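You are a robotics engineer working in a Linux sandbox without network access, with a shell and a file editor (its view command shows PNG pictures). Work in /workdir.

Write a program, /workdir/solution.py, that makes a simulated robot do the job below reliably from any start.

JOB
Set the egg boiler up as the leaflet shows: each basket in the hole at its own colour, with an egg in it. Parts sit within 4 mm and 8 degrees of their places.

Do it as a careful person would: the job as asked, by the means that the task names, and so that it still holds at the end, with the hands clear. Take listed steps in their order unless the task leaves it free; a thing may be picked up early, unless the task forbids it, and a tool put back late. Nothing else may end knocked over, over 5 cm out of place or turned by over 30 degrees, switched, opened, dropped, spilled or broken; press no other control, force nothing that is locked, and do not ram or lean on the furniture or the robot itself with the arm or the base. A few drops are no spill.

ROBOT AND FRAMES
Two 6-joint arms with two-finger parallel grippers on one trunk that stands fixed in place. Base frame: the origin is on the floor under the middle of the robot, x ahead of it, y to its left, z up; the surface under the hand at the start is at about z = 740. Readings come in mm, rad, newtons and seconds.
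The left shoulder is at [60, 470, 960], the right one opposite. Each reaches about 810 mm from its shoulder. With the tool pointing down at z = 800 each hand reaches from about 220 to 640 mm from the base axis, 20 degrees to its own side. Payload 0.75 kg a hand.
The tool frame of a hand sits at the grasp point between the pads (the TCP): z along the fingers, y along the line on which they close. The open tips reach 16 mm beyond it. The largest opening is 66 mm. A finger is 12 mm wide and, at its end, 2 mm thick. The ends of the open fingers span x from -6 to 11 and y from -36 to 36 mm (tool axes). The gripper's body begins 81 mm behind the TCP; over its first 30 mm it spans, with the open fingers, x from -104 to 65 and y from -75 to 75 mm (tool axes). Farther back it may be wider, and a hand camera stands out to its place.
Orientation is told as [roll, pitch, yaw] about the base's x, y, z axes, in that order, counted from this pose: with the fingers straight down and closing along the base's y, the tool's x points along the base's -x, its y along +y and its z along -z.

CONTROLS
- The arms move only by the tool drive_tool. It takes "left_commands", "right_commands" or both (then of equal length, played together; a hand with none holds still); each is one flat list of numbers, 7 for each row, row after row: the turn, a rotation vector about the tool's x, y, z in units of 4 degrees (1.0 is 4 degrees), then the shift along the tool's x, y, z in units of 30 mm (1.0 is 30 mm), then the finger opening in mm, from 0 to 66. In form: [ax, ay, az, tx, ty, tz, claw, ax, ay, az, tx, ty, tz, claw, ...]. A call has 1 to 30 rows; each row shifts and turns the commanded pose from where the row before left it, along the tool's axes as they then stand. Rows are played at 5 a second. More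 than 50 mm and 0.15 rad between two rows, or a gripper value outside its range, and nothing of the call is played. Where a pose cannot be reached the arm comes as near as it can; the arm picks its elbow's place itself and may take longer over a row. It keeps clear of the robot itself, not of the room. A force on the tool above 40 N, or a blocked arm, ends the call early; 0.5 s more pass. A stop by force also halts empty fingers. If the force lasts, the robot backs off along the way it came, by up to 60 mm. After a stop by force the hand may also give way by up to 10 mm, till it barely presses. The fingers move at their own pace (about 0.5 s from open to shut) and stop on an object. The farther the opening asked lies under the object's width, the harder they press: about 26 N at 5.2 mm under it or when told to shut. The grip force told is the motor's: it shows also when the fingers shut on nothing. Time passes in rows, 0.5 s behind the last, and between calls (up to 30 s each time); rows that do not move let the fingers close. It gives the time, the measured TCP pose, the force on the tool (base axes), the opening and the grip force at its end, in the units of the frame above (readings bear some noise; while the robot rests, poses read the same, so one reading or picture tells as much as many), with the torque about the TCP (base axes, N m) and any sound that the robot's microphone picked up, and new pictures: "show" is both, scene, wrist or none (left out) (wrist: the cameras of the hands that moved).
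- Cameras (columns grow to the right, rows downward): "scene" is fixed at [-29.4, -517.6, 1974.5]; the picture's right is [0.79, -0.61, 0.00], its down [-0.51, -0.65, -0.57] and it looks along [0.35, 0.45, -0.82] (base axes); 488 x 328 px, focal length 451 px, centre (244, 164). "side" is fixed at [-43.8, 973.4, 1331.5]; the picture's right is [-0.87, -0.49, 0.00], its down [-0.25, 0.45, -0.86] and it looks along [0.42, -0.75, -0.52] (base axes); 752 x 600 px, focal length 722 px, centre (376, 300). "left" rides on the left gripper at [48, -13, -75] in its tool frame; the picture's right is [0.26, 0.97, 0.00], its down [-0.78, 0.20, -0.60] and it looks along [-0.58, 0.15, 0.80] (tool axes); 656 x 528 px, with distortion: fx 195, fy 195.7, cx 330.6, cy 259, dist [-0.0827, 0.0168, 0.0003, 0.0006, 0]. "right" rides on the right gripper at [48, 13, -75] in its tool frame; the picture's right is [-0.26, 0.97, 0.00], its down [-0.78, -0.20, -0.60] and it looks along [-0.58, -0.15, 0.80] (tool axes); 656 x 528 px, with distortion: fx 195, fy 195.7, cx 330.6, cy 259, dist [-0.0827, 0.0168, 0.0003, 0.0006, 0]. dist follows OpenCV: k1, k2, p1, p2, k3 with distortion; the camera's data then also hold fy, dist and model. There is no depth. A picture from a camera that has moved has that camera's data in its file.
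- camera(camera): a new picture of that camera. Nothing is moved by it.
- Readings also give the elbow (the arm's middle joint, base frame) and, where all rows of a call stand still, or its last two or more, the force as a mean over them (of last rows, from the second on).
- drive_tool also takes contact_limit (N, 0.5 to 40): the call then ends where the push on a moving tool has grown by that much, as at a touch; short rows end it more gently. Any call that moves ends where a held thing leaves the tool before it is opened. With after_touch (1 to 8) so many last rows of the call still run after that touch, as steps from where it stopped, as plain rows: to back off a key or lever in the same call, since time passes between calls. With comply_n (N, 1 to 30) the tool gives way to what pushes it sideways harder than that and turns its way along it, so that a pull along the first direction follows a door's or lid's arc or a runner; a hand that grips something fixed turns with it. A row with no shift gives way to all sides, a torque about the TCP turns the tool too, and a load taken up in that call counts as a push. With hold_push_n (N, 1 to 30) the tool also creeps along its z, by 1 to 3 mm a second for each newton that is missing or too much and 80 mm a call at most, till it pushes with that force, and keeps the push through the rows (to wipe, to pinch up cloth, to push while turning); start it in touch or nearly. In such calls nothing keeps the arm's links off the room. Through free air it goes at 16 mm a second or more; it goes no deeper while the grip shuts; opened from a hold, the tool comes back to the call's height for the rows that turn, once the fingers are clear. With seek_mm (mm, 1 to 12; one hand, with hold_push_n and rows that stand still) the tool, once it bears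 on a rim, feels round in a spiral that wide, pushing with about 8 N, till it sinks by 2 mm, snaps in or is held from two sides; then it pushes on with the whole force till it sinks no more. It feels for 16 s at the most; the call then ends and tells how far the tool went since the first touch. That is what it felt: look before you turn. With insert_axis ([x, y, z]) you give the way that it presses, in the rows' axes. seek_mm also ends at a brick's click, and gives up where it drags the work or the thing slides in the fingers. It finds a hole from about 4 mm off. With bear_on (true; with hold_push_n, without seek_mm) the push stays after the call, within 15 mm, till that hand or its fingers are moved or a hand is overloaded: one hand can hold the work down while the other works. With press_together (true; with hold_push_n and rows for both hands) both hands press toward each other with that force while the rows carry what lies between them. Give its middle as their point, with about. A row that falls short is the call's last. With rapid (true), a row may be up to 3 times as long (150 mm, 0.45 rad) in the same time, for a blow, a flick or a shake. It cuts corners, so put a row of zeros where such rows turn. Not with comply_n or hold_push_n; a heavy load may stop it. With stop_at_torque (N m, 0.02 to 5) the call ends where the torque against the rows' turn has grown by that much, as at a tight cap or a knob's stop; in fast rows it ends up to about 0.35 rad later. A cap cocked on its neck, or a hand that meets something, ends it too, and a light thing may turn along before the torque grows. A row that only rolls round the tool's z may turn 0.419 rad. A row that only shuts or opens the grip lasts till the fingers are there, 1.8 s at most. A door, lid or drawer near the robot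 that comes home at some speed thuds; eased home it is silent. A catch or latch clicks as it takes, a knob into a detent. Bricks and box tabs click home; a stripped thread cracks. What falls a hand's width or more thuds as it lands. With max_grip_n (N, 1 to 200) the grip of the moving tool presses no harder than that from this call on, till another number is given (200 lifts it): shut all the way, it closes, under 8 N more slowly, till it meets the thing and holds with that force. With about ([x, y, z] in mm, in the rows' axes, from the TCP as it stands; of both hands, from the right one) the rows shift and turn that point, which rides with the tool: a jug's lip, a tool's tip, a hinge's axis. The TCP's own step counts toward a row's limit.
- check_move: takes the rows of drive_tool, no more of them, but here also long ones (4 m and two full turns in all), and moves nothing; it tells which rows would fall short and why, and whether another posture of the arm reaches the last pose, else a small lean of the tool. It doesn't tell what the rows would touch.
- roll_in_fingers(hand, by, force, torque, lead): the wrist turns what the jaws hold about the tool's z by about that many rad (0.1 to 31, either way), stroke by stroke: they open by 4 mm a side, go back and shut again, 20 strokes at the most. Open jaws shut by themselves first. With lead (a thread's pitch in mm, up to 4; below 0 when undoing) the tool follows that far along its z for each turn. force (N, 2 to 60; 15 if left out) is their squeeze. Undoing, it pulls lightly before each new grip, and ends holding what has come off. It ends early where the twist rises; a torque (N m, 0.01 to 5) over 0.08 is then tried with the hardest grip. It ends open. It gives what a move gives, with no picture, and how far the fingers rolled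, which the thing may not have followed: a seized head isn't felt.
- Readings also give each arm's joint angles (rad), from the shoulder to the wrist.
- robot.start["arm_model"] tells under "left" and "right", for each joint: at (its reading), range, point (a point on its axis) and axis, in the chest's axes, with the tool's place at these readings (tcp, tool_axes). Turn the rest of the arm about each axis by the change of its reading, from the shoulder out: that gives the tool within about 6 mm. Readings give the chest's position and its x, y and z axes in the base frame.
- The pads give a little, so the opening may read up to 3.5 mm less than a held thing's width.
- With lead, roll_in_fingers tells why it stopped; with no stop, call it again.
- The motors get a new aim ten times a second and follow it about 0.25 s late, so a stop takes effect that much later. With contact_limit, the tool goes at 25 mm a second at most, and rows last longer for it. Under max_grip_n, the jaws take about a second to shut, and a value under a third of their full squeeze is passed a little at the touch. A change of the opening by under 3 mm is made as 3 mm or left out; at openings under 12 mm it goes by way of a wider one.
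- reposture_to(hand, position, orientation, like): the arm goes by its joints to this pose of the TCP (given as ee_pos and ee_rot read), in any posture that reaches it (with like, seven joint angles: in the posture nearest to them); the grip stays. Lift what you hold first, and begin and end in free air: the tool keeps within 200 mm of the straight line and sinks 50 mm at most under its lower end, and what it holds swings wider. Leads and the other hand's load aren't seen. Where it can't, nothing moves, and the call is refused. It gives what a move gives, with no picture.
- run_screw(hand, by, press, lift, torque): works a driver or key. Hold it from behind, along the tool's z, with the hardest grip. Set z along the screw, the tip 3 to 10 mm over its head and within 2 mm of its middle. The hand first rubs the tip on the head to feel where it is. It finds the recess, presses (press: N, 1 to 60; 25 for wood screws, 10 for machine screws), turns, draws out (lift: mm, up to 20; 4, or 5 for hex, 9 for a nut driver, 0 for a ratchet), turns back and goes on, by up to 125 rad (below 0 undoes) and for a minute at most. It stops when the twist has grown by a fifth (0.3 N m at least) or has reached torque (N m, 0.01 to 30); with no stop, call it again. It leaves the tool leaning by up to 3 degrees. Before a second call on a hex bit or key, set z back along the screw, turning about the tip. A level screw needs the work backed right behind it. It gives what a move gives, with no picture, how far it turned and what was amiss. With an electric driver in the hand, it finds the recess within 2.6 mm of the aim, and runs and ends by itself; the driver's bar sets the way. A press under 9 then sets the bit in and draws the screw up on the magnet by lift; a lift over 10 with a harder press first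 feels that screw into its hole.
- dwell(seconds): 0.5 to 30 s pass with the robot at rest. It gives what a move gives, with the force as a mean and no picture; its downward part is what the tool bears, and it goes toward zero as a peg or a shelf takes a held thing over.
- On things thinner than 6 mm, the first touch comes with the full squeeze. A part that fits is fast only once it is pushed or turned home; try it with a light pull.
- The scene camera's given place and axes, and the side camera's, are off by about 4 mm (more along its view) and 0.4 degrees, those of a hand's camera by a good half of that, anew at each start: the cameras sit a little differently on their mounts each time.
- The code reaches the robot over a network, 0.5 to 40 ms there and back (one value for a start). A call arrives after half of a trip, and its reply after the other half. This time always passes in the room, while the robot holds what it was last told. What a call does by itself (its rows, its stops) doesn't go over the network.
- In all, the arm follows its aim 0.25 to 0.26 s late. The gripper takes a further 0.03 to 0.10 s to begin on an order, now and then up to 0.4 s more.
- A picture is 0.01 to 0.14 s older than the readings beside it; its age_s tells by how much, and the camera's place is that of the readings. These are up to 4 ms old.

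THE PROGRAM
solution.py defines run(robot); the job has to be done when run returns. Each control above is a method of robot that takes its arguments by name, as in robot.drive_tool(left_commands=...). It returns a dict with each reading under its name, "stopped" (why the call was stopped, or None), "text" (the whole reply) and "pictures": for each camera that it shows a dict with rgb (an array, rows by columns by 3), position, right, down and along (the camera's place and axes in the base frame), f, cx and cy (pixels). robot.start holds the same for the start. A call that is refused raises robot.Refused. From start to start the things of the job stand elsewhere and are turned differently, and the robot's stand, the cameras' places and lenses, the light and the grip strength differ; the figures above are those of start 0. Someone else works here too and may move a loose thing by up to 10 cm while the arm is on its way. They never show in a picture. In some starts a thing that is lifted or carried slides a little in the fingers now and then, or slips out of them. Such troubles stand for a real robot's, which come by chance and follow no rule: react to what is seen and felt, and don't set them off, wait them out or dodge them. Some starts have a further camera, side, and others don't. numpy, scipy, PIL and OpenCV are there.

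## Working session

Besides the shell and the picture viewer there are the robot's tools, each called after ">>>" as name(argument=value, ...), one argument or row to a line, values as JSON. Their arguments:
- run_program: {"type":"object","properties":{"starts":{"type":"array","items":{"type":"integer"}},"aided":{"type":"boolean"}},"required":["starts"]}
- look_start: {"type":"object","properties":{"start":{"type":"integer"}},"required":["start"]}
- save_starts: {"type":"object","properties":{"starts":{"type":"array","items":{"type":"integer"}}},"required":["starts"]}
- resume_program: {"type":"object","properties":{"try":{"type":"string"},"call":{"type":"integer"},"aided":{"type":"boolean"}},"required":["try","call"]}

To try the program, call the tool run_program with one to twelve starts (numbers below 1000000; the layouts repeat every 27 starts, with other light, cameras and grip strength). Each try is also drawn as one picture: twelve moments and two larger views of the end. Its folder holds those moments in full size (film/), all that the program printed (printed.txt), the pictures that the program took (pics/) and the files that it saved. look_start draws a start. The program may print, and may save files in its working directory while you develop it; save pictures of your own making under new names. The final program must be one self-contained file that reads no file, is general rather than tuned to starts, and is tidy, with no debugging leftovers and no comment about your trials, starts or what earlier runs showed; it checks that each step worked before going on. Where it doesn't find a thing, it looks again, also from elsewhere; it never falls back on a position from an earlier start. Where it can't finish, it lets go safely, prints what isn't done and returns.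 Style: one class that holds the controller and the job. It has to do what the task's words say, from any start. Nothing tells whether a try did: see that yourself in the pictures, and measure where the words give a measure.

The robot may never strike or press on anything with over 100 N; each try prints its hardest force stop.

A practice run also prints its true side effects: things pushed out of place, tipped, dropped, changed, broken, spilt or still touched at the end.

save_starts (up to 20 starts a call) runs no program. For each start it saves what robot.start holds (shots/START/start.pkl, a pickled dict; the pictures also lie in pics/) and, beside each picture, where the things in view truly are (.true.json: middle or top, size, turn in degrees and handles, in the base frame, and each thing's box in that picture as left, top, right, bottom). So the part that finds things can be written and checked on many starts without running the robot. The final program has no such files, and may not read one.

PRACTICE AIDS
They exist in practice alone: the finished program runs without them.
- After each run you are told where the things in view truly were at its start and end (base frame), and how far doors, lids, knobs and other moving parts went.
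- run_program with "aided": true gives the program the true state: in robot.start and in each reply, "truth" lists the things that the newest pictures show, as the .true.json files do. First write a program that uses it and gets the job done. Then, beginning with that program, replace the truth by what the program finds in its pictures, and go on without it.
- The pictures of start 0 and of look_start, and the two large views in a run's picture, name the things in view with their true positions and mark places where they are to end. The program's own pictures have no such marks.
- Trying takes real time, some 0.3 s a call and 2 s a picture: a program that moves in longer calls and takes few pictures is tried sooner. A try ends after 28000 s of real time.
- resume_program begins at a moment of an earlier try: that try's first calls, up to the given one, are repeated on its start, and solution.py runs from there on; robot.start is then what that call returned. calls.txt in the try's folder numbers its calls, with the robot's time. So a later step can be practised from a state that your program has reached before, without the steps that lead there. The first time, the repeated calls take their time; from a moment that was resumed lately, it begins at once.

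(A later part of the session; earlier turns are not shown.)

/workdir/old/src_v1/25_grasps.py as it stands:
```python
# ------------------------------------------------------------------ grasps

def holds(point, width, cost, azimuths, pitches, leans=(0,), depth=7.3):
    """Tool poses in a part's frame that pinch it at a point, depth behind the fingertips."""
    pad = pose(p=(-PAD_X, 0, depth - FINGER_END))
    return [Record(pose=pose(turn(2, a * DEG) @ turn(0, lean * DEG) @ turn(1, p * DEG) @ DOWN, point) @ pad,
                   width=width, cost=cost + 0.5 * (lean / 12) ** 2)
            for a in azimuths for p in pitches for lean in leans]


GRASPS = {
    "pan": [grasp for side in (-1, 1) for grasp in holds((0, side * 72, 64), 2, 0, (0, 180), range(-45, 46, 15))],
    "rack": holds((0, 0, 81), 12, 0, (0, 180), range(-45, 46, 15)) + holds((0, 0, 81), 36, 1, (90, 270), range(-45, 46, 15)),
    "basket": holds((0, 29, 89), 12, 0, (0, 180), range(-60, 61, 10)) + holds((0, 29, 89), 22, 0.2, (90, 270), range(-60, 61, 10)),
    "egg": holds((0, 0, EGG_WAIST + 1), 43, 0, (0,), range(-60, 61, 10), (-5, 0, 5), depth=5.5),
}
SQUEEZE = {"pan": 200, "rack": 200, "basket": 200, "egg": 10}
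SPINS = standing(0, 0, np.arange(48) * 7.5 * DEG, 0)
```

```bash
cd /workdir && cat src/10_geometry.py src/20_shapes.py src/25_grasps.py
```

```text
"""Sets up the egg boiler: pan, rack, six baskets at their colours, an egg in each.

Lengths are in mm and angles in rad. A pose is a 4 x 4 matrix; the frame of a part
has its origin in the middle of its foot and z up.
"""
from types import SimpleNamespace as Record

import cv2
import numpy as np
from scipy.spatial import ConvexHull
from scipy.spatial.transform import Rotation

TABLE = 740.0
UP = np.array([0.0, 0.0, 1.0])
DOWN = np.diag([-1.0, 1.0, -1.0])
DEG = np.pi / 180

HANDS = ("left", "right")
SHOULDER = {"left": np.array([60.0, 470.0, 960.0]), "right": np.array([60.0, -470.0, 960.0])}
JOINT_SIGN = {"left": np.array([-1.0, 1, 1, -1, 1, -1]), "right": np.ones(6)}
UPPER_ARM, FOREARM, HAND = np.array([59.55, 0.0, 300.0]), 300.0, 199.75
JOINT_LOW = np.array([-2.0, -1.2, 0.46, -1.75, 0.22, -2.93])
JOINT_HIGH = np.array([2.0, 1.17, 2.9, 1.75, 2.10, 2.93])


# ------------------------------------------------------------------ poses and kinematics

def unit(v):
    return v / np.maximum(np.linalg.norm(v, axis=-1, keepdims=True), 1e-9)


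def turn(axis, angle):
    """Rotation matrices about the x, y or z axis (0, 1, 2), for one angle or many."""
    angle = np.asarray(angle, float)
    i, j = (axis + 1) % 3, (axis + 2) % 3
    R = np.zeros(angle.shape + (3, 3))
    R[..., axis, axis] = 1
    R[..., i, i] = R[..., j, j] = np.cos(angle)
    R[..., j, i] = np.sin(angle)
    R[..., i, j] = -np.sin(angle)
    return R


def pose(R=np.eye(3), p=(0.0, 0.0, 0.0)):
    p = np.asarray(p, float)
    T = np.zeros(np.broadcast_shapes(R.shape[:-2], p.shape[:-1]) + (4, 4))
    T[..., :3, :3], T[..., :3, 3], T[..., 3, 3] = R, p, 1
    return T


def standing(x, y, yaw=0.0, z=TABLE):
    return pose(turn(2, yaw), np.stack(np.broadcast_arrays(x, y, z), -1))


def inverse(T):
    R = np.swapaxes(T[..., :3, :3], -1, -2)
    return pose(R, -(R @ T[..., :3, 3:])[..., 0])


def apply(T, points):
    return points @ np.swapaxes(T[..., :3, :3], -1, -2) + T[..., None, :3, 3]


def spot(T, point):
    return T[..., :3, :3] @ np.asarray(point, float) + T[..., :3, 3]


def shifted(T, offset):
    return pose(T[..., :3, :3], T[..., :3, 3] + offset)


def nudged(T, step):
    """T shifted by step[:3] and turned about its own origin by step[3:], in its parent's axes."""
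    return pose(Rotation.from_rotvec(step[3:]).as_matrix() @ T[:3, :3], T[:3, 3] + step[:3])


def difference(A, B):
    """The step that nudges B into A."""
    return np.r_[A[:3, 3] - B[:3, 3], Rotation.from_matrix(A[:3, :3] @ B[:3, :3].T).as_rotvec()]


def yaw_of(T):
    return np.arctan2(T[1, 0] - T[0, 1], T[0, 0] + T[1, 1])


def tilt_of(T):
    return np.arccos(np.clip(T[..., 2, 2], -1, 1))


def lattice(*axes):
    return np.stack(np.meshgrid(*axes, indexing="ij"), -1).reshape(-1, len(axes)).astype(float)


def arm_chain(hand, q):
    """Tool pose, joint axes and points on these axes, for one posture or many."""
    waist = turn(2, q[..., 0])
    fore = waist @ turn(1, q[..., 1] + q[..., 2])
    rolled = fore @ turn(2, q[..., 3])
    tool = rolled @ turn(1, q[..., 4]) @ turn(2, q[..., 5])
    elbow = SHOULDER[hand] + waist @ turn(1, q[..., 1]) @ UPPER_ARM
    wrist = elbow + FOREARM * fore[..., 2]
    shoulder = np.broadcast_to(SHOULDER[hand], elbow.shape)
    axes = np.stack([waist[..., 2], waist[..., 1], waist[..., 1], fore[..., 2], rolled[..., 1], tool[..., 2]], -2)
    points = np.stack([shoulder, shoulder, elbow, wrist, wrist, wrist], -2)
    return pose(tool, wrist + HAND * tool[..., 2]), axes, points


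def forward(hand, q):
    return arm_chain(hand, q)[0]


def backward(hand, T):
    """Elbow-up joint angles for one tool pose or many; beyond reach the arm is straight."""
    w = T[..., :3, 3] - HAND * T[..., :3, 2] - SHOULDER[hand]
    length, kink = np.linalg.norm(UPPER_ARM), np.arctan2(UPPER_ARM[0], UPPER_ARM[2])
    bend = np.arccos(np.clip(((w * w).sum(-1) - length ** 2 - FOREARM ** 2) / (2 * length * FOREARM), -1, 1))
    waist = np.arctan2(w[..., 1], w[..., 0])
    lift = (np.arctan2(np.hypot(w[..., 0], w[..., 1]), w[..., 2])
            - np.arctan2(FOREARM * np.sin(bend), length + FOREARM * np.cos(bend)))
    M = np.swapaxes(turn(2, waist) @ turn(1, lift + bend), -1, -2) @ T[..., :3, :3]
    return np.stack([waist, lift - kink, bend + kink, np.arctan2(M[..., 1, 2], M[..., 0, 2]),
                     tilt_of(M), np.arctan2(M[..., 2, 1], -M[..., 2, 0])], -1)


def joint_margin(q):
    return np.minimum(q - JOINT_LOW, JOINT_HIGH - q).min(-1)


def paced(hand, postures, stride):
    """Postures along a polyline, one a row, at most stride apart, that start and end gently."""
    postures = np.array(postures)
    fine = np.concatenate([np.linspace(a, b, 12) for a, b in zip(postures, postures[1:])])
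    tools = forward(hand, fine)
    moves = inverse(tools[:-1]) @ tools[1:]
    effort = np.max([np.linalg.norm(moves[:, :3, 3], axis=1), 230 * Rotation.from_matrix(moves[:, :3, :3]).magnitude(),
                     200 * np.abs(np.diff(fine, axis=0)).max(1)], 0)
    done = np.r_[0, np.cumsum(effort + 1e-9)]
    count = int(done[-1] / stride + min(2.0, done[-1] / 4)) + 1
    speeds = np.minimum(np.minimum(np.arange(1, count + 1), np.arange(count, 0, -1)), 3)
    marks = done[-1] * np.cumsum(speeds) / speeds.sum()
    return np.stack([np.interp(marks, done, angles) for angles in fine.T], -1)


# ------------------------------------------------------------------ shapes

def ring(radius, z, x=0.0, y=0.0, n=32):
    a = np.arange(n) * 2 * np.pi / n
    return np.c_[x + radius * np.cos(a), y + radius * np.sin(a), np.full(n, z)]


def oblong(hx, hy, z, x=0.0, y=0.0, radius=0.0):
    """Corners of a level rectangle, counter-clockwise, rounded by radius."""
    corners = []
    for k, (sx, sy) in enumerate(((1, 1), (-1, 1), (-1, -1), (1, -1))):
        for a in (k + np.linspace(0, 1, 4 if radius else 1)) * np.pi / 2:
            corners.append([x + sx * (hx - radius) + radius * np.cos(a), y + sy * (hy - radius) + radius * np.sin(a), z])
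    return np.array(corners)


def block(hx, hy, z0, z1, x=0.0, y=0.0, radius=0.0):
    levels = [(0.0, 1.0), (0.3, 0.3), (1.0, 0.0)] if radius else [(0.0, 0.0)]
    return np.vstack([oblong(hx - inset * radius, hy - inset * radius, z, x, y, (1 - inset) * radius)
                      for rise, inset in levels for z in (z0 + rise * radius, z1 - rise * radius)])


def edge_pieces(starts, ends, outward, face_a, face_b, colour, step=6.0):
    """Cuts edges into short pieces. A piece shows when just one of its two faces does."""
    counts = np.ceil(np.linalg.norm(ends - starts, axis=1) / step).astype(int)
    i = np.repeat(np.arange(len(starts)), counts)
    span = (ends - starts)[i] / counts[i, None]
    middle = starts[i] + span * (np.concatenate([np.arange(n) for n in counts]) + 0.5)[:, None]
    return Record(middle=middle, span=span, outward=unit(outward)[i], face_a=face_a[i], face_b=face_b[i], colour=colour)


def solid(points, colour=None, mouth=None):
    """A convex body. With a colour its outline is looked for; mouth is the half size of an open top."""
    hull = ConvexHull(points)
    planes, face = np.unique(np.round(hull.equations, 5), axis=0, return_inverse=True)
    face = face.ravel()
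    i, k = np.nonzero((hull.neighbors > np.arange(len(face))[:, None]) & (face[hull.neighbors] != face[:, None]))
    a, b = planes[face[i]], planes[face[hull.neighbors[i, k]]]
    edges = edge_pieces(points[hull.simplices[i, (k + 1) % 3]], points[hull.simplices[i, (k + 2) % 3]],
                        (a + b)[:, :3], a, b, colour)
    low, high = points.min(0), points.max(0)
    return Record(planes=planes, edges=edges, mouth=mouth, centre=(low + high) / 2, half=(high - low) / 2,
                  corners=points[hull.vertices], wire=np.vstack([points[hull.vertices], edges.middle]))


def drawn(loop, colour, hole=False):
    """The border of a flat patch, or of a hole in one, counter-clockwise as seen."""
    ends = np.roll(loop, -1, 0)
    normal = unit(np.cross(loop, ends).sum(0))
    face = np.tile(np.r_[normal, -normal @ loop[0]], (len(loop), 1))
    never = np.tile([0.0, 0.0, 0.0, -1.0], (len(loop), 1))
    return edge_pieces(loop, ends, np.cross(ends - loop, normal) * (-1 if hole else 1), face, never, colour)


def turned(profile, x=0.0, y=0.0, n=32):
    return np.vstack([ring(radius, z, x, y, n) for radius, z in profile])


def walls(inner_low, inner_high, thickness):
    """Four walls around a hollow that is given by its lower and upper rectangle."""
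    inner = np.stack([inner_low, inner_high])
    corners = np.concatenate([inner, inner + thickness * np.sign(inner) * [1, 1, 0]])
    return [solid(corners[:, [k, k - 1]].reshape(-1, 3)) for k in range(4)]


def shape(solids, patches=(), bulk=None):
    """solids and patches tell how a thing looks, bulk what room it takes."""
    edges = [s.edges for s in solids if s.edges.colour] + list(patches)
    corners = np.vstack([body.corners for body in bulk or solids])
    for part in edges:
        part.handle = part.middle[:, 2].min() > 69.9
    return Record(solids=solids, edges=edges, bulk=bulk or solids, corners=corners, half=-corners[:, :2].min(0))


SEATS = {"red": (-1, 1), "yellow": (0, 1), "green": (1, 1), "blue": (-1, -1), "white": (0, -1), "purple": (1, -1)}
HOLE_X, HOLE_Y = 63.0, 34.0
CUP_X, CUP_Y, CUP_FLOOR = 66.0, 33.0, 3.9
BOILER_FLOOR, PAN_FLOOR, BASKET_FLOOR = 20.0, 4.0, 4.0
EGG_LENGTH, EGG_RADIUS, EGG_WAIST = 56.0, 21.5, 25.5


def boiler_shape():
    marks = [drawn(oblong(20.3, 7.4, 68.2, HOLE_X * i, 86 * j), colour) for colour, (i, j) in SEATS.items()]
    label = oblong(118, 26.5, 96.1, 0, 34.2)[:, [0, 2, 1]] * [1, -1, 1]
    bulk = walls(oblong(107, 74.5, 0), oblong(107, 74.5, 68), np.array([18, 21.5, 0]))
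    return shape([solid(block(124.8, 95.7, 0.5, 68), "black", mouth=(107, 74.5))],
                 marks + [drawn(label, "black", hole=True)], bulk)


def pan_shape():
    rim = oblong(105.3, 72.8, 69.4, radius=5)
    return shape([solid(np.vstack([oblong(101, 68.5, 0, radius=5), rim]), mouth=(105, 72.5))],
                 [drawn(rim, "steel"), drawn(oblong(97, 64.6, 4.4), "steel")],
                 walls(oblong(99.5, 67, 0), oblong(104.5, 72, 70), 1.5))


def rack_shape():
    holes = [drawn(ring(25.8, 15, HOLE_X * i, HOLE_Y * j), "steel", hole=True) for i, j in SEATS.values()]
    plate, stem = solid(block(98, 65.5, 0, 15)), solid(block(12, 2, 15, 70))
    return shape([plate, stem, solid(block(17.8, 5.8, 70, 92, radius=2), "black")],
                 holes + [drawn(oblong(98, 65.5, 15), "steel")], [plate, stem, solid(block(18, 6, 70, 92))])


def basket_shape(colour):
    profile = ((22, 0), (25, 20.9))
    stem = solid(block(5, 1, 18, 76, y=24.5))
    tab = solid(block(10.85, 5.8, 76.4, 102, y=29, radius=2.5), colour)
    return shape([solid(turned(profile), colour, mouth=(25, 25)), stem, tab],
                 [drawn(ring(25, 20.9), colour)],
                 [solid(turned(profile, n=16)), stem, solid(block(11, 6, 76, 102, y=29))])


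def egg_shape():
    def profile(n):
        a = np.linspace(0.08, np.pi - 0.08, n)
        return np.c_[21.4 * np.sin(a) * (1 + 0.12 * np.cos(a)), EGG_LENGTH / 2 * (1 - np.cos(a))]

    return shape([solid(turned(profile(19), n=28), "egg")], bulk=[solid(turned(profile(9), n=12))])


def flat_shape():
    cups = [solid(turned(((29, 3), (25.2, 19)), CUP_X * i, CUP_Y * j, 16), mouth=(25, 25)) for i, j in SEATS.values()]
    rims = [drawn(ring(25.3, 19, CUP_X * i, CUP_Y * j), "white") for i, j in SEATS.values()]
    return shape([solid(block(97.3, 63.3, 0, 3))] + cups, rims + [drawn(oblong(97.3, 63.3, 3), "white")])


def leaflet_shape():
    sheet = np.array([[-210, -96, 3], [210, -96, 3], [210, 50, 263], [-210, 50, 263.0]])
    return shape([solid(np.vstack([sheet, oblong(210, 96, 0)]))], [drawn(sheet, "paper")])


SHAPES = {"boiler": boiler_shape(), "pan": pan_shape(), "rack": rack_shape(), "egg": egg_shape(),
          "flat": flat_shape(), "leaflet": leaflet_shape(), **{colour: basket_shape(colour) for colour in SEATS}}


def finger(side, sections, colour=None):
    """Part of a shut finger, from cross-sections (z, least x, most x, inner y, outer y)."""
    return solid(np.array([[x, side * y, z] for z, *xy in sections for x in xy[:2] for y in xy[2:]]), colour)


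FINGER_TIP = [(16.3, -1.7, 8.0, 0.3, 2.3), (-38, -20.9, 18.7, 5.5, 27.2)]
FINGER_ROOT = [FINGER_TIP[1], (-51, -24, 29, 4, 27.5), (-60, -23, 28, 4, 27.5), (-81, -16, 21, 4, 27.5)]
FINGERS = {side: shape([finger(side, FINGER_TIP, "black"), finger(side, FINGER_ROOT)]) for side in (-1, 1)}
PALM = [solid(block(24, 75, -112, -80)), solid(block(26, 26, -225, -112)),
        solid(np.array([[x, y, z] for x, z in ((-104, -126), (-94, -103), (-55, -120), (-20, -125), (-20, -150), (-65, -150))
                        for y in (-24.0, 24.0)]))]
LENS_BOX = {hand: solid(np.array([[x, y + dy, z] for x, z in ((24, -90), (24, -82), (56, -66), (69, -82), (53, -96))
                                  for dy in (-13.0, 13.0)]))
            for hand, y in (("left", -14), ("right", 14))}
PAD_X, FINGER_END = 3.0, 16.3
PLATFORM = solid(block(300, 700, 700, 835, x=-80))


def gripper(hand, opening):
    """The bodies of a hand, each with its pose in the tool frame."""
    fingers = [(body, pose(p=(0, side * opening / 2, 0))) for side in FINGERS for body in FINGERS[side].solids]
    return fingers + [(body, np.eye(4)) for body in PALM + [LENS_BOX[hand]]]


def distance_to(body, points):
    """A lower bound of the distance from a convex body; below zero inside it."""
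    planes = body.planes.astype(np.float32)
    flat = points.reshape(-1, 3).astype(np.float32)
    return (planes[:, :3] @ flat.T + planes[:, 3:]).max(0).reshape(points.shape[:-1])


def clearance(bodies, tools, obstacles, enough, floor=TABLE):
    """For each tool pose, the least gap (up to enough) between the tool's bodies and the room."""
    least = np.full(len(tools), float(enough))
    for body, place in bodies:
        T = tools @ place
        least = np.minimum(least, apply(T, body.corners)[..., 2].min(1) - floor)
        centres, radius = spot(T, body.centre), np.linalg.norm(body.half)
        for other, where in obstacles:
            back = inverse(where)
            near = np.flatnonzero((distance_to(other, apply(back, centres)) - radius < least) & (least > -4))
            if len(near):
                relative = back @ T[near]
                gap = np.minimum(distance_to(other, apply(relative, body.corners)).min(1),
                                 distance_to(body, apply(inverse(relative), other.wire)).min(1))
                least[near] = np.minimum(least[near], gap)
    return least


# ------------------------------------------------------------------ how parts rest and how they are held

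def spins(count, span=360):
    return standing(0, 0, np.arange(count) * span * DEG / count, 0)


def holds(point, width, cost, azimuths, pitches, leans=(0,), depth=7.3):
    """Tool poses in a part's frame that pinch it at a point, depth behind the fingertips."""
    pad = pose(p=(-PAD_X, 0, depth - FINGER_END))
    return [Record(pose=pose(turn(2, a * DEG) @ turn(0, lean * DEG) @ turn(1, p * DEG) @ DOWN, point) @ pad,
                   width=width, cost=cost + 0.5 * (lean / 12) ** 2)
            for a in azimuths for p in pitches for lean in leans]


def egg_at(tilt, height):
    return pose(turn(1, tilt * DEG), height * UP) @ pose(p=-EGG_LENGTH / 2 * UP)


GRASPS = {
    "pan": [grasp for side in (-1, 1) for grasp in holds((0, side * 72, 63), 3, 0, (0, 180), range(-45, 46, 15))],
    "rack": holds((0, 0, 81), 12, 0, (0, 180), range(-45, 46, 15)) + holds((0, 0, 81), 36, 1, (90, 270), range(-45, 46, 15)),
    "basket": holds((0, 29, 89), 12, 0, (0, 180), range(-60, 61, 10)) + holds((0, 29, 89), 22, 0.2, (90, 270), range(-60, 61, 10)),
    "egg": holds((0, 0, EGG_WAIST + 0.5), 43, 0, (0,), range(-110, 111, 10), (-5, 0, 5), depth=6),
}
SQUEEZE = {"pan": 200, "rack": 200, "basket": 200, "egg": 10}
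WEIGHT = {"pan": 0.25, "rack": 0.12, "basket": 0.02, "egg": 0.06}
CONTENTS = {"boiler": ("pan", "rack", "basket", "egg"), "pan": ("rack", "basket", "egg"), "rack": ("basket", "egg"),
            "basket": ("egg",), "flat": ("egg",)}
FLOORS = {"boiler": BOILER_FLOOR, "pan": PAN_FLOOR, "basket": BASKET_FLOOR, "flat": CUP_FLOOR}
EGG_LYING = egg_at(97, 21.3)

# For each kind: the mesh of the search in mm, the height of a point that shows its colour, and its poses at rest.
SEARCH = {
    "boiler": (14, 30, spins(36)), "leaflet": (24, 100, spins(45)), "pan": (14, 30, spins(18, 180)),
    "rack": (12, 15, spins(20, 180)), "flat": (12, 10, spins(20, 180)), "basket": (5, 18, spins(36)),
    "egg": (5, 25, np.concatenate([spins(1), spins(6, 180) @ EGG_LYING])),
}
```

```bash
cd /workdir && cat src/30_image.py src/50_belief.py src/55_find.py
```

```text
# ------------------------------------------------------------------ pictures

TABLE_RGB = np.array([132.0, 156.0, 122.0])
HUES = {"red": (0, 12, 0.45), "egg": (27, 9, 0.3), "yellow": (50, 8, 0.45), "green": (133, 22, 0.45),
        "blue": (218, 16, 0.4), "purple": (272, 18, 0.3)}
ROUNDS = ((1.0, 0.2), (0.3, 0.05), (0.05, 0.01))
ARM_RADIUS = 48.0


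def project(lens, camera, points):
    """Pixel places of points, and whether each lies in the picture."""
    local = (points - camera[:3, 3]) @ camera[:3, :3]
    depth = np.maximum(local[..., 2], 1.0)
    x, y = local[..., 0] / depth, local[..., 1] / depth
    k1, k2, p1, p2, k3 = lens.dist
    r2 = x * x + y * y
    gain = 1 + r2 * (k1 + r2 * (k2 + r2 * k3))
    u = lens.fx * (x * gain + 2 * p1 * x * y + p2 * (r2 + 2 * x * x)) + lens.cx - 0.5
    v = lens.fy * (y * gain + p1 * (r2 + 2 * y * y) + 2 * p2 * x * y) + lens.cy - 0.5
    return np.stack([u, v], -1), (local[..., 2] > 10) & (u > 3) & (u < lens.width - 4) & (v > 3) & (v < lens.height - 4)


def sample(image, pixels):
    flat = np.clip(pixels, -1e3, 1e4).astype(np.float32).reshape(-1, 2)
    grid = np.pad(flat, ((0, 1024 - len(flat) % 1024), (0, 0))).reshape(-1, 1024, 2)
    values = cv2.remap(image, grid, None, cv2.INTER_LINEAR, borderMode=cv2.BORDER_REPLICATE)
    return values.reshape((-1,) + image.shape[2:])[:len(flat)].reshape(pixels.shape[:-1] + image.shape[2:])


def ramp(value, low, high):
    return np.clip((value - low) / (high - low), 0, 1)


def colour_maps(rgb):
    """For each colour, how much each pixel of a white-balanced picture looks like it (0 to 1)."""
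    hue, saturation, value = cv2.split(cv2.cvtColor(rgb, cv2.COLOR_RGB2HSV))

    def tinted(centre, width, least):
        off = np.abs((hue - centre + 180) % 360 - 180)
        return ramp(off, width + 6, width) * ramp(saturation, least * 0.7, least * 1.1) * ramp(value, 15, 35)

    maps = {name: tinted(*spec) for name, spec in HUES.items()}
    maps["table"] = tinted(105, 28, 0.12) * ramp(saturation, 0.5, 0.38) * ramp(value, 35, 60)
    plain = ramp(saturation, 0.4, 0.28) * (1 - maps["table"])
    maps["steel"] = plain * ramp(value, 25, 50)
    maps["white"] = maps["paper"] = plain * ramp(value, 70, 110)
    maps["black"] = np.maximum(ramp(value, 60, 40), plain * ramp(value, 125, 85))
    return maps


def hidden_by(body, T, eye, points, margin):
    """Which points a convex body at pose T, grown by margin, hides from the eye."""
    start = (eye - T[:3, 3]) @ T[:3, :3]
    rays = (points - eye) @ T[:3, :3]
    length = np.linalg.norm(rays, axis=1)
    rays = rays / length[:, None]
    ahead = body.centre - start
    along = np.clip(rays @ ahead, 0, length)
    near = np.linalg.norm(ahead - rays * along[:, None], axis=1) < np.linalg.norm(body.half) + margin
    hidden = np.zeros(len(points), bool)
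    if near.any():
        rays, length = rays[near], length[near]
        slope = rays @ body.planes[:, :3].T + 1e-12
        reach = (margin - body.planes[:, :3] @ start - body.planes[:, 3]) / slope
        enter = np.where(slope < 0, reach, 0).max(1)
        leave = np.where(slope > 0, reach, np.inf).min(1)
        blocked = (enter < leave) & (enter < length - 1)
        if body.mouth:
            entry = start + rays * enter[:, None] - body.centre
            through_mouth = (entry[:, 2] > body.half[2] + margin - 0.01) & (np.abs(entry[:, :2]) < body.mouth).all(1)
            blocked &= ~(through_mouth & (leave > length - 2))
        hidden[near] = blocked
    return hidden


def showing(edges, T, eye):
    """Which pieces of an edge set are turned so that they make an edge for the eye."""
    local = np.r_[(eye - T[:3, 3]) @ T[:3, :3], 1.0]
    return (edges.face_a @ local > 0) != (edges.face_b @ local > 0)


def edge_candidates(view, edges, reach, keep=4):
    """Offsets along the edges' normals at which the picture has an edge, and how well each suits."""
    pixels, normals, colours = edges.pixels, edges.normals, edges.colours
    steps = np.arange(-reach - 2, reach + 2.25, 0.5)
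    line = pixels[:, None] + normals[:, None] * steps[:, None]
    aside = normals[:, None, ::-1] * [1, -1]
    profile = sum(sample(view.tone, line + k * aside) for k in (-1, 0, 1)) / 3
    slope = np.linalg.norm(profile[:, 2:] - profile[:, :-2], axis=2)
    own = np.zeros(line.shape[:2])
    for colour in set(colours):
        own[colours == colour] = sample(view.maps[colour], line[colours == colour])
    before, here, after = slope[:, 2:-4], slope[:, 3:-3], slope[:, 4:-2]
    quality = ((here >= before) & (here > after)) * here ** 2 / (here ** 2 + 0.4 ** 2)
    quality *= (0.15 + 0.85 * own[:, :-8]) * (1 - 0.7 * own[:, 8:])
    offset = steps[4:-4] + 0.25 * np.clip((after - before) / np.maximum(2 * here - before - after, 1e-6), -1, 1)
    best = np.argsort(-quality, axis=1)[:, :keep]
    return np.take_along_axis(offset, best, 1), np.take_along_axis(quality, best, 1)


def in_sight(view, items, points, owners, arm_radius):
    """Which points are hidden neither by the items nor by an arm. owners index into items."""
    eye = view.camera[:3, 3]
    rays, length = unit(points - eye), np.linalg.norm(points - eye, axis=1)
    balls = view.arm_points - eye
    along = rays @ balls.T
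    free = ~(((balls ** 2).sum(1) - along ** 2 < arm_radius ** 2) & (along > 0) & (along < length[:, None])).any(1)
    for k, (_, look, T) in enumerate(items):
        for body in look.solids:
            for chosen, margin in ((free & (owners != k), 1.5), (free & (owners == k), -0.3)):
                if chosen.any():
                    free[chosen] = ~hidden_by(body, T, eye, points[chosen], margin)
    return free


def outline(view, items, wanted, arms=True):
    """The pieces of edge that a view should show of the wanted items, and how a shift moves each across itself."""
    parts = []
    for k in wanted:
        _, look, T = items[k]
        for edges in look.edges:
            on = showing(edges, T, view.camera[:3, 3])
            parts.append((apply(T, edges.middle[on]), edges.span[on] @ T[:3, :3].T, edges.outward[on] @ T[:3, :3].T,
                          np.full(on.sum(), k), np.full(on.sum(), edges.colour), np.full(on.sum(), edges.handle)))
    columns = [np.concatenate(column) for column in zip(*parts)]
    keep = project(view.lens, view.camera, columns[0])[1]
    keep[keep] = in_sight(view, items, columns[0][keep], columns[3][keep], ARM_RADIUS * arms)
    points, spans, outward, owners, colours, handles = (column[keep] for column in columns)
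    pixels = project(view.lens, view.camera, points)[0]
    slopes = np.stack([project(view.lens, view.camera, points + 0.01 * axis)[0] - pixels for axis in np.eye(3)], -1) / 0.01
    tangents = np.einsum("nij,nj->ni", slopes, spans)
    normals = unit(tangents)[:, ::-1] * [1, -1]
    normals *= np.sign(np.einsum("ni,nij,nj->n", normals, slopes, outward))[:, None]
    return Record(points=points, pixels=pixels, normals=normals, colours=colours, owners=owners, handles=handles,
                  pulls=np.einsum("ni,nij->nj", normals, slopes),
                  weights=np.minimum(1, np.linalg.norm(tangents, axis=1) / 5))


def search_reach(rows, prior, share):
    """How many pixels to either side an edge may lie."""
    return int(np.clip(2.5 * share * np.sqrt(((rows @ prior) * rows).sum(1).max(initial=0)), 4, 28))


def align(rows, weights, offsets, quality, prior, moved, shares):
    """One round of a robust fit of edges that have several candidates each.

    rows tell how the state moves each edge; it has already moved from its prior mean by moved.
    Gives the further step, the new covariance and how well each edge was found.
    """
    spread = np.sqrt(np.maximum(((rows @ prior) * rows).sum(1), 0))
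    step = np.zeros_like(moved)
    for share in np.geomspace(*shares, 7):
        blur = np.hypot(np.minimum(share * spread, 15), 1.0 + share)
        votes = quality * np.exp(-0.5 * ((offsets - (rows @ step)[:, None]) / blur[:, None]) ** 2)
        found = votes.sum(1) / (votes.sum(1) + 0.15)
        measured = (votes * offsets).sum(1) / (votes.sum(1) + 1e-12) + rows @ moved
        weighted = rows.T * (found * weights / blur ** 2)
        posterior = np.linalg.solve(np.eye(len(prior)) + prior @ (weighted @ rows), prior)
        step = posterior @ (weighted @ measured) - moved
    votes = (quality * np.exp(-0.5 * (offsets - (rows @ step)[:, None]) ** 2)).sum(1)
    return step, (posterior + posterior.T) / 2, votes / (votes + 0.15)


def agreement(found, weights, handles):
    """How well a thing's edges were found, from 0 to about 0.85. Its handle has to agree as well as the whole."""
    whole = weights @ found / (weights.sum() + 1e-9)
    return min(whole, 0.1 + ((weights * handles) @ found + whole) / (weights @ handles + 1))


def contrast(view, edges, moves, margin):
    """For each move of the edges, how much more of their colour lies just inside them than just outside."""
    score = np.zeros(len(moves))
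    for colour in set(edges.colours):
        own = np.flatnonzero(edges.colours == colour)
        some = own[::len(own) // 40 + 1]
        weights = edges.weights[some] * edges.weights[own].sum() / edges.weights[some].sum()
        for side in (-1, 1):
            points = edges.points[some] + side * margin * unit(edges.pulls[some])
            pixels, inside = project(view.lens, view.camera, apply(moves, points))
            score -= side * ((sample(view.maps[colour], pixels) - 0.5) * inside) @ weights
    return score


# ------------------------------------------------------------------ the controller and the job

ARM_DOUBT = np.r_[np.array([0.6, 0.5, 0.5, 2.5, 2.5, 2.5]) * DEG, 8, 8, 4, 0.3 * DEG, 0.3 * DEG, 0]
SAG = np.array([0, 2.8, 1.6, 15, 11, 0]) * 1e-3
FRICTION = np.array([1.5, 13, 6, 2.5, 2.5, 3]) * 1e-3
PARKED = np.array([0.0, -0.45, 1.7, 0.0, 1.55, 0.0])
REGRIP_COST = 2.5
GOOD_MATCH, POOR_MATCH, NO_MATCH = 0.55, 0.45, 0.25


def doubt(across, height, tilt, yaw):
    """The covariance of a pose, from standard deviations in mm and degrees."""
    return np.diag([across, across, height, tilt * DEG, tilt * DEG, yaw * DEG]) ** 2


class Setback(Exception):
    """A step did not work out and has to be planned anew."""


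class EggBoilerJob:
    """Tracks the parts and the errors of arms and cameras in one Kalman filter, and does the job."""

    def __init__(self, robot):
        self.robot = robot
        self.reading = robot.start
        self.covariance = np.zeros((0, 0))
        self.arms, self.cameras, self.things = {}, {}, {}
        for hand in HANDS:
            self.arms[hand] = Record(slot=self.add_slot(np.diag(ARM_DOUBT) ** 2), error=np.zeros(12), load=None, opening=66.0,
                                     goal=self.joints(hand), aim=None, anchored=False, drag=np.zeros(6), trim=np.zeros(6))
        for name, picture in robot.start["pictures"].items():
            axes = np.column_stack([picture["right"], picture["down"], picture["along"]])
            mount = pose(Rotation.from_matrix(axes).as_matrix(), picture["position"])
            if name in HANDS:
                mount = inverse(self.read_tool(name)) @ mount
            spread = doubt(1.5, 2, 0.2, 0.2) if name in HANDS else doubt(5, 5, 0.4, 0.4)
            self.cameras[name] = Record(slot=self.add_slot(spread), pose=mount, gain=1.0, oriented=name not in HANDS)
        self.jitter = Record(slot=self.add_slot(np.zeros((6, 6))), pose=np.eye(4))
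        for name in ["boiler", "leaflet", "pan", "rack", "flat", *SEATS] + [f"egg {k + 1}" for k in range(len(SEATS))]:
            look = name.split()[0]
            self.things[name] = Record(name=name, kind="basket" if name in SEATS else look, shape=SHAPES[look],
                                       slot=self.add_slot(np.zeros((6, 6))), pose=None, lost=True, holder=None,
                                       shown=0.0, match=0.0, tries=0)

    # -------------------------------------------------------------- belief

    def add_slot(self, covariance):
        size = len(self.covariance)
        self.covariance = np.pad(self.covariance, (0, len(covariance)))
        self.covariance[size:, size:] = covariance
        return slice(size, size + len(covariance))

    def believe(self, item, T, covariance):
        """Starts the estimate of a pose afresh."""
        item.pose, item.lost = T, False
        self.covariance[item.slot] = self.covariance[:, item.slot] = 0
        self.loosen(item, covariance)

    def loosen(self, item, covariance):
        self.covariance[item.slot, item.slot] += covariance

    def correct(self, step):
        for arm in self.arms.values():
            arm.error = arm.error + step[arm.slot]
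        for item in [*self.cameras.values(), self.jitter, *self.known()]:
            item.pose = nudged(item.pose, step[item.slot])

    def known(self, kind=None):
        return [thing for thing in self.things.values() if not thing.lost and kind in (None, thing.kind)]

    def where(self, thing):
        return self.tool(thing.holder) @ thing.pose if thing.holder else thing.pose

    def covers(self, thing, points, margin=0.0):
        """Which points lie over or under a thing."""
        return (np.abs(apply(inverse(self.where(thing)), points)[:, :2]) < thing.shape.half + margin).all(1)

    def contents(self, base):
        """The things that stand in another one."""
        return [thing for thing in self.things.values()
                if thing.kind in CONTENTS.get(base.kind, ()) and thing.pose is not None and base.pose is not None
                and not thing.holder and self.covers(base, thing.pose[None, :3, 3])[0]]

    def relocate(self, thing, T, covariance):
        """Believes a thing to be elsewhere, and what stands in it to have gone along."""
        for content in [] if thing.holder else self.contents(thing):
            self.believe(content, T @ inverse(thing.pose) @ content.pose, doubt(2, 0.5, 0.5, 2))
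        self.believe(thing, T, covariance)

    @staticmethod
    def slack(thing, share):
        """The covariance of a held part's sliding and swivelling between the pads."""
        lever = thing.pose[:3, 3] - (PAD_X, 0, 10)
        G = np.block([[np.eye(3), np.cross(np.eye(3), lever).T], [np.zeros((3, 3)), np.eye(3)]])
        G = G * share * np.array([1, 0.3, 1, (2 if thing.kind == "pan" else 0.7) * DEG, 2 * DEG, DEG])
        return G @ G.T

    def read_tool(self, hand):
        R = Rotation.from_euler("xyz", self.reading[hand + "_ee_rot"]).as_matrix() @ DOWN
        return pose(R, self.reading[hand + "_ee_pos"])

    def joints(self, hand):
        return np.delete(self.reading[hand + "_joint angles"], 2) * JOINT_SIGN[hand]

    def width(self, hand):
        return self.reading[hand + "_gripper_width"]

    def footing(self, hand):
        """How the whole arm stands off its nominal place."""
        shoulder = pose(p=SHOULDER[hand])
        return nudged(shoulder, self.arms[hand].error[6:]) @ inverse(shoulder)

    def tool(self, hand, q=None):
        """The true tool pose at the joint readings q (the present ones if left out)."""
        q = self.joints(hand) if q is None else q
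        return self.footing(hand) @ forward(hand, q + self.arms[hand].error[:6])

    def posture(self, hand, T):
        """The joint readings at which the tool truly has the pose T."""
        return backward(hand, inverse(self.footing(hand)) @ T) - self.arms[hand].error[:6]

    def near_posture(self, hand, T, like):
        """A posture within the joints' range for the tool pose T; at the end of its reach the tool leans."""
        tip = pose(p=self.tip(hand))
        for _ in range(60):
            q = self.posture(hand, T)
            if q[2] > JOINT_LOW[2]:
                break
            lean = 0.005 * unit(np.cross(T[:3, 2], T[:3, 3] - SHOULDER[hand]))
            T = nudged(T @ tip, np.r_[0, 0, 0, lean]) @ inverse(tip)
        q[5] = like[5] + (q[5] - like[5] + np.pi) % (2 * np.pi) - np.pi
        return np.clip(q, JOINT_LOW - 0.04, JOINT_HIGH + 0.04)

    def tip(self, hand):
        """The point that has to be led exactly, in the tool frame: between the pads, or the foot of the load."""
        load = self.arms[hand].load
        return load.pose[:3, 3] if load else np.array([PAD_X, 0, 10])

    def eye(self, name):
        mount = self.cameras[name].pose
        return self.tool(name) @ self.jitter.pose @ mount if name in HANDS else mount

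    # -------------------------------------------------------------- tracking

    def develop(self, name, picture):
        """A view: a picture, white-balanced on the table top, with its colour maps."""
        rgb = np.asarray(picture["rgb"], np.float32)
        lens = Record(fx=picture["f"], fy=picture.get("fy", picture["f"]), cx=picture["cx"], cy=picture["cy"],
                      dist=picture.get("dist", np.zeros(5)), width=rgb.shape[1],
                      height=rgb.shape[0] * (0.86 if name in HANDS else 1))
        pixels, inside = project(lens, self.eye(name), lattice(range(260, 800, 10), range(-450, 750, 10), TABLE))
        colours = sample(rgb, pixels)[inside]
        greenish = colours[(colours[:, 1] > 0.54 * (colours[:, 0] + colours[:, 2])) & (colours[:, 1] > 50)]
        camera = self.cameras[name]
        if len(greenish) > 100:
            camera.gain = (TABLE_RGB / np.median(greenish, 0)).astype(np.float32)
        rgb = cv2.GaussianBlur(rgb * camera.gain, (0, 0), 0.6)
        view = Record(name=name, lens=lens, rgb=rgb, tone=np.sqrt(rgb + 4), maps=colour_maps(rgb))
        self.situate(view)
        return view

    def situate(self, view):
        """Notes in a fresh view where its camera and the robot's parts are believed to be."""
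        view.camera, view.tools, view.robot, bends = self.eye(view.name), {}, [], []
        for hand in HANDS:
            T = view.tools[hand] = self.tool(hand) @ (self.jitter.pose if hand == view.name else np.eye(4))
            for side, look in FINGERS.items():
                watched = hand == view.name and self.arms[hand].opening > 0
                view.robot.append((None, Record(solids=look.solids, edges=look.edges if watched else []),
                                   T @ pose(p=(0, side * self.width(hand) / 2, 0))))
            if hand != view.name:
                view.robot.append((None, Record(solids=PALM + [LENS_BOX[hand]], edges=[]), T))
            bends.append([SHOULDER[hand] - 130 * UP, *arm_chain(hand, self.joints(hand))[2][1:4]])
        view.arm_points = np.linspace(np.array(bends)[:, :-1], np.array(bends)[:, 1:], 8).reshape(-1, 3)

    def scenery(self, view, but=None):
        """All that a view may show, as (thing or None, shape, pose)."""
        return [(thing, thing.shape, view.tools.get(thing.holder, np.eye(4)) @ thing.pose)
                for thing in self.known() if thing is not but] + view.robot

    def sensitivity(self, name, thing):
        """How the state moves a thing (None: the camera's fingers) as the camera sees it, as a twist."""
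        def twist(origin, R=np.eye(3)):
            return np.block([[R, np.cross(origin, R.T).T], [np.zeros((3, 3)), R]])

        def of_arm(hand):
            G = np.zeros((6, len(self.covariance)))
            arm = self.arms[hand]
            _, axes, points = arm_chain(hand, self.joints(hand) + arm.error[:6])
            G[:, arm.slot] = np.hstack([np.vstack([np.cross(points, axes).T, axes.T]), twist(SHOULDER[hand])])
            if hand == name:
                G[:, self.jitter.slot] = twist(self.tool(hand)[:3, 3], self.tool(hand)[:3, :3])
            return G

        def of_item(item, hand):
            parent = self.tool(hand) if hand else np.eye(4)
            G = of_arm(hand) if hand else np.zeros((6, len(self.covariance)))
            G[:, item.slot] = twist((parent @ item.pose)[:3, 3], parent[:3, :3])
            return G

        moved = of_item(thing, thing.holder) if thing else of_arm(name)
        return moved - of_item(self.cameras[name], name if name in HANDS else None)

    def track(self, view, rounds=ROUNDS):
        """Fits the belief to the edges in a fresh view. Notes for each thing how much of it shows, and how well."""
        self.believe(self.jitter, np.eye(4), doubt(0.4, 0.4, 0.1, 0.1))
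        self.situate(view)
        things = self.known()
        prior, moved = self.covariance, np.zeros(len(self.covariance))
        trust = np.ones(len(self.scenery(view)))
        for shares in rounds if things else ():
            items = self.scenery(view)
            edges = outline(view, items, range(len(items)))
            screws = np.c_[edges.pulls, np.cross(edges.points, edges.pulls)]
            rows = np.zeros((len(screws), len(prior)))
            for k in set(edges.owners):
                rows[edges.owners == k] = screws[edges.owners == k] @ self.sensitivity(view.name, items[k][0])
            candidates = edge_candidates(view, edges, search_reach(rows, prior, shares[0]))
            step, self.covariance, found = align(rows, edges.weights * trust[edges.owners], *candidates, prior, moved, shares)
            self.correct(step)
            self.situate(view)
            moved += step
            for k, thing in enumerate(things):
                weights = edges.weights * (edges.owners == k)
                thing.shown, thing.match = weights.sum(), agreement(found, weights, edges.handles)
                trust[k] = ramp(thing.match, 0.15, 0.35)
            view.edges, view.found = edges, found  # DEBUG

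    def fit(self, thing, T, prior, views):
        """Fits one thing's pose to the edges in some views, without changing the belief."""
        moved = np.zeros(6)
        for shares in ROUNDS:
            parts = []
            for view in views:
                parent = view.tools.get(thing.holder, np.eye(4))
                edges = outline(view, [(thing, thing.shape, parent @ T)] + self.scenery(view, thing), [0])
                pulls = edges.pulls @ parent[:3, :3]
                rows = np.c_[pulls, np.cross(apply(inverse(parent), edges.points) - T[:3, 3], pulls)]
                candidates = edge_candidates(view, edges, search_reach(rows, prior, shares[0]))
                parts.append((rows, edges.weights, edges.handles, *candidates))
            rows, weights, handles, offsets, quality = (np.concatenate(column) for column in zip(*parts))
            step, _, found = align(rows, weights, offsets, quality, prior, moved, shares)
            T, moved = nudged(T, step), moved + step
        return Record(pose=T, prior=prior, shown=weights.sum(), match=agreement(found, weights, handles))

    # -------------------------------------------------------------- finding

    def orient(self, view):
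        """Finds roughly how far a wrist is off its readings, from the things already known."""
        hand, items = view.name, self.scenery(view)
        edges = outline(view, items, range(len(self.known())))
        _, axes, points = arm_chain(hand, self.joints(hand))
        errors = lattice(*[range(-9, 10)] * 3) * DEG
        moves = pose(Rotation.from_rotvec(-errors @ axes[3:]).as_matrix(), points[3]) @ pose(p=-points[3])
        if edges.weights.sum() > 150:
            self.arms[hand].error[3:6] += errors[(contrast(view, edges, moves, 7) - 300 * (errors ** 2).sum(1)).argmax()]
            self.cameras[hand].oriented = True

    def sites(self, thing, views, reach):
        """Points on the table, or on what stands there, over which the views leave room for a thing."""
        mesh, height, _ = SEARCH[thing.kind]
        sites = lattice(range(215, 1000, mesh), range(-560, 800, mesh), TABLE)
        if reach:
            sites = sites[np.linalg.norm((sites - thing.pose[:3, 3])[:, :2], axis=1) < reach]
        for other in self.known():
            if other is thing or other.holder:
                continue
            if thing.kind in CONTENTS.get(other.kind, ()) and (thing.pose is not None or other.kind == "flat"):
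                over = self.covers(other, sites)
                sites[over, 2] = np.maximum(sites[over, 2], other.pose[2, 3] + FLOORS.get(other.kind, 0))
            elif thing.pose is None or other.kind == thing.kind:
                local = apply(inverse(other.pose), sites + 15 * UP)
                sites = sites[distance_to(other.shape.solids[0], local) > 0.5 * thing.shape.half.min()]
        if reach:
            sites = np.vstack([sites, sites[sites[:, 2] > TABLE] + 14 * UP])
        likely = np.zeros(len(sites), bool)
        for view in views:
            colour = view.maps[thing.shape.edges[0].colour] if thing.kind in ("basket", "egg") else 1 - view.maps["table"]
            pixels, inside = project(view.lens, view.camera, sites + height * UP)
            likely |= inside & (sample(cv2.blur(colour, (5, 5)), pixels) > 0.3)
        return sites[likely]

    def guesses(self, thing, views, reach, count=4):
        """The few distinct poses at rest that best suit the colours in the views."""
        mesh, _, rests = SEARCH[thing.kind]
        sites = self.sites(thing, views, reach)

        def best_move(T, moves, margin):
            scores = sum(contrast(view, outline(view, [(thing, thing.shape, T)], [0], False), moves, margin) for view in views)
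            return scores.max(), moves[scores.argmax()] @ T

        ranked, chosen = [], []
        _, tiles = np.unique(sites[:, :2] // (14 * mesh), axis=0, return_inverse=True)
        for tile in set(tiles.ravel()):
            here = sites[tiles.ravel() == tile]
            ranked += [best_move(shifted(rest, here.mean(0)), pose(p=here - here.mean(0)), 0.65 * mesh) for rest in rests]
        for score, T in sorted(ranked, key=lambda entry: -entry[0]):
            if score > 1 and len(chosen) < count and all(np.abs(difference(T, other) / ([25] * 3 + [0.35] * 3)).max() > 1 for other in chosen):
                chosen.append(T)
        x, y, yaw = lattice(*[np.linspace(-0.6, 0.6, 7)] * 3).T
        return [best_move(T, standing(T[0, 3] + mesh * x, T[1, 3] + mesh * y, 10 * DEG * yaw, T[2, 3]) @ pose(p=-T[:3, 3]),
                          2 + 0.12 * mesh)[1] for T in chosen]

    def find(self, thing, views, reach=None):
        """Searches the views for a thing, within reach of its last place or anywhere. Tells whether it was found."""
        fits = []
        for T in self.guesses(thing, views, reach):
            settled = tilt_of(T) < DEG and T[2, 3] < TABLE + 5
            fits.append(self.fit(thing, T, doubt(3, 0.3, 0.3, 4) if settled else doubt(5, 5, 8, 8), views))
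        least = {"egg": 3.5, "basket": 8}.get(thing.kind, 35)
        fits = [fit for fit in fits if fit.match > GOOD_MATCH and fit.shown > least]
        if fits:
            best = max(fits, key=lambda fit: (fit.match - POOR_MATCH) * np.sqrt(fit.shown))
            self.relocate(thing, best.pose, best.prior + doubt(20, 0, 0, 2))
            self.note("found", thing.name, best.pose[:3, 3], yaw_of(best.pose) / DEG, tilt_of(best.pose) / DEG, best.shown, best.match)
        return bool(fits)

    def recheck(self, thing, view):
        """Looks more widely for a thing that does not show as expected. Tells whether the belief changed."""
        priors = [self.slack(thing, 4)] if thing.holder else [doubt(5, 0.3, 0.3, 8), doubt(5, 5, 8, 8)]
        for prior in priors:
            fit = self.fit(thing, thing.pose, prior, [view])
            if fit.match > max(GOOD_MATCH, thing.match + 0.08) and fit.shown > 0.6 * thing.shown:
                self.note("refit", thing.name, thing.match, fit.match, difference(fit.pose, thing.pose) / [1, 1, 1, DEG, DEG, DEG])
                self.relocate(thing, fit.pose, prior)
                return True
        if thing.holder or thing.match > POOR_MATCH:
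            return False
        if self.find(thing, [view], 140):
            return True
        thing.lost = thing.match < NO_MATCH
        self.note("poor", thing.name, thing.shown, thing.match)
        return False

    def absorb(self, name, picture, sought=()):
        """Brings the belief up to date with a fresh picture, and searches it for those of the sought that are lost."""
        for arm in self.arms.values():
            self.loosen(arm, np.diag(0.015 * ARM_DOUBT) ** 2)
        for thing in self.known():
            near = any(np.linalg.norm((self.tool(hand) - thing.pose)[:3, 3]) < 180 for hand in HANDS)
            jostle = doubt(0.5, 0.05, 0.05, 30 / thing.shape.half.max()) * (1 if near else 0.04)
            self.loosen(thing, self.slack(thing, 0.4) if thing.holder else jostle)
        view = self.develop(name, picture)
        if self.known() and not self.cameras[name].oriented:
            self.orient(view)
        self.track(view)
        for thing in self.things.values():
            if thing.lost:
                changed = thing in sought and (thing.pose is not None and self.find(thing, [view], 200) or self.find(thing, [view]))
            else:
                changed = thing.shown > 8 and thing.match < (0.7 if thing.holder else GOOD_MATCH) and self.recheck(thing, view)
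            if changed:
                self.track(view, ROUNDS[-1:])
        self.note_view(view)
        return view

    def look(self, name, sought=()):
        return self.absorb(name, self.robot.camera(camera=name)["pictures"][name], sought)
```

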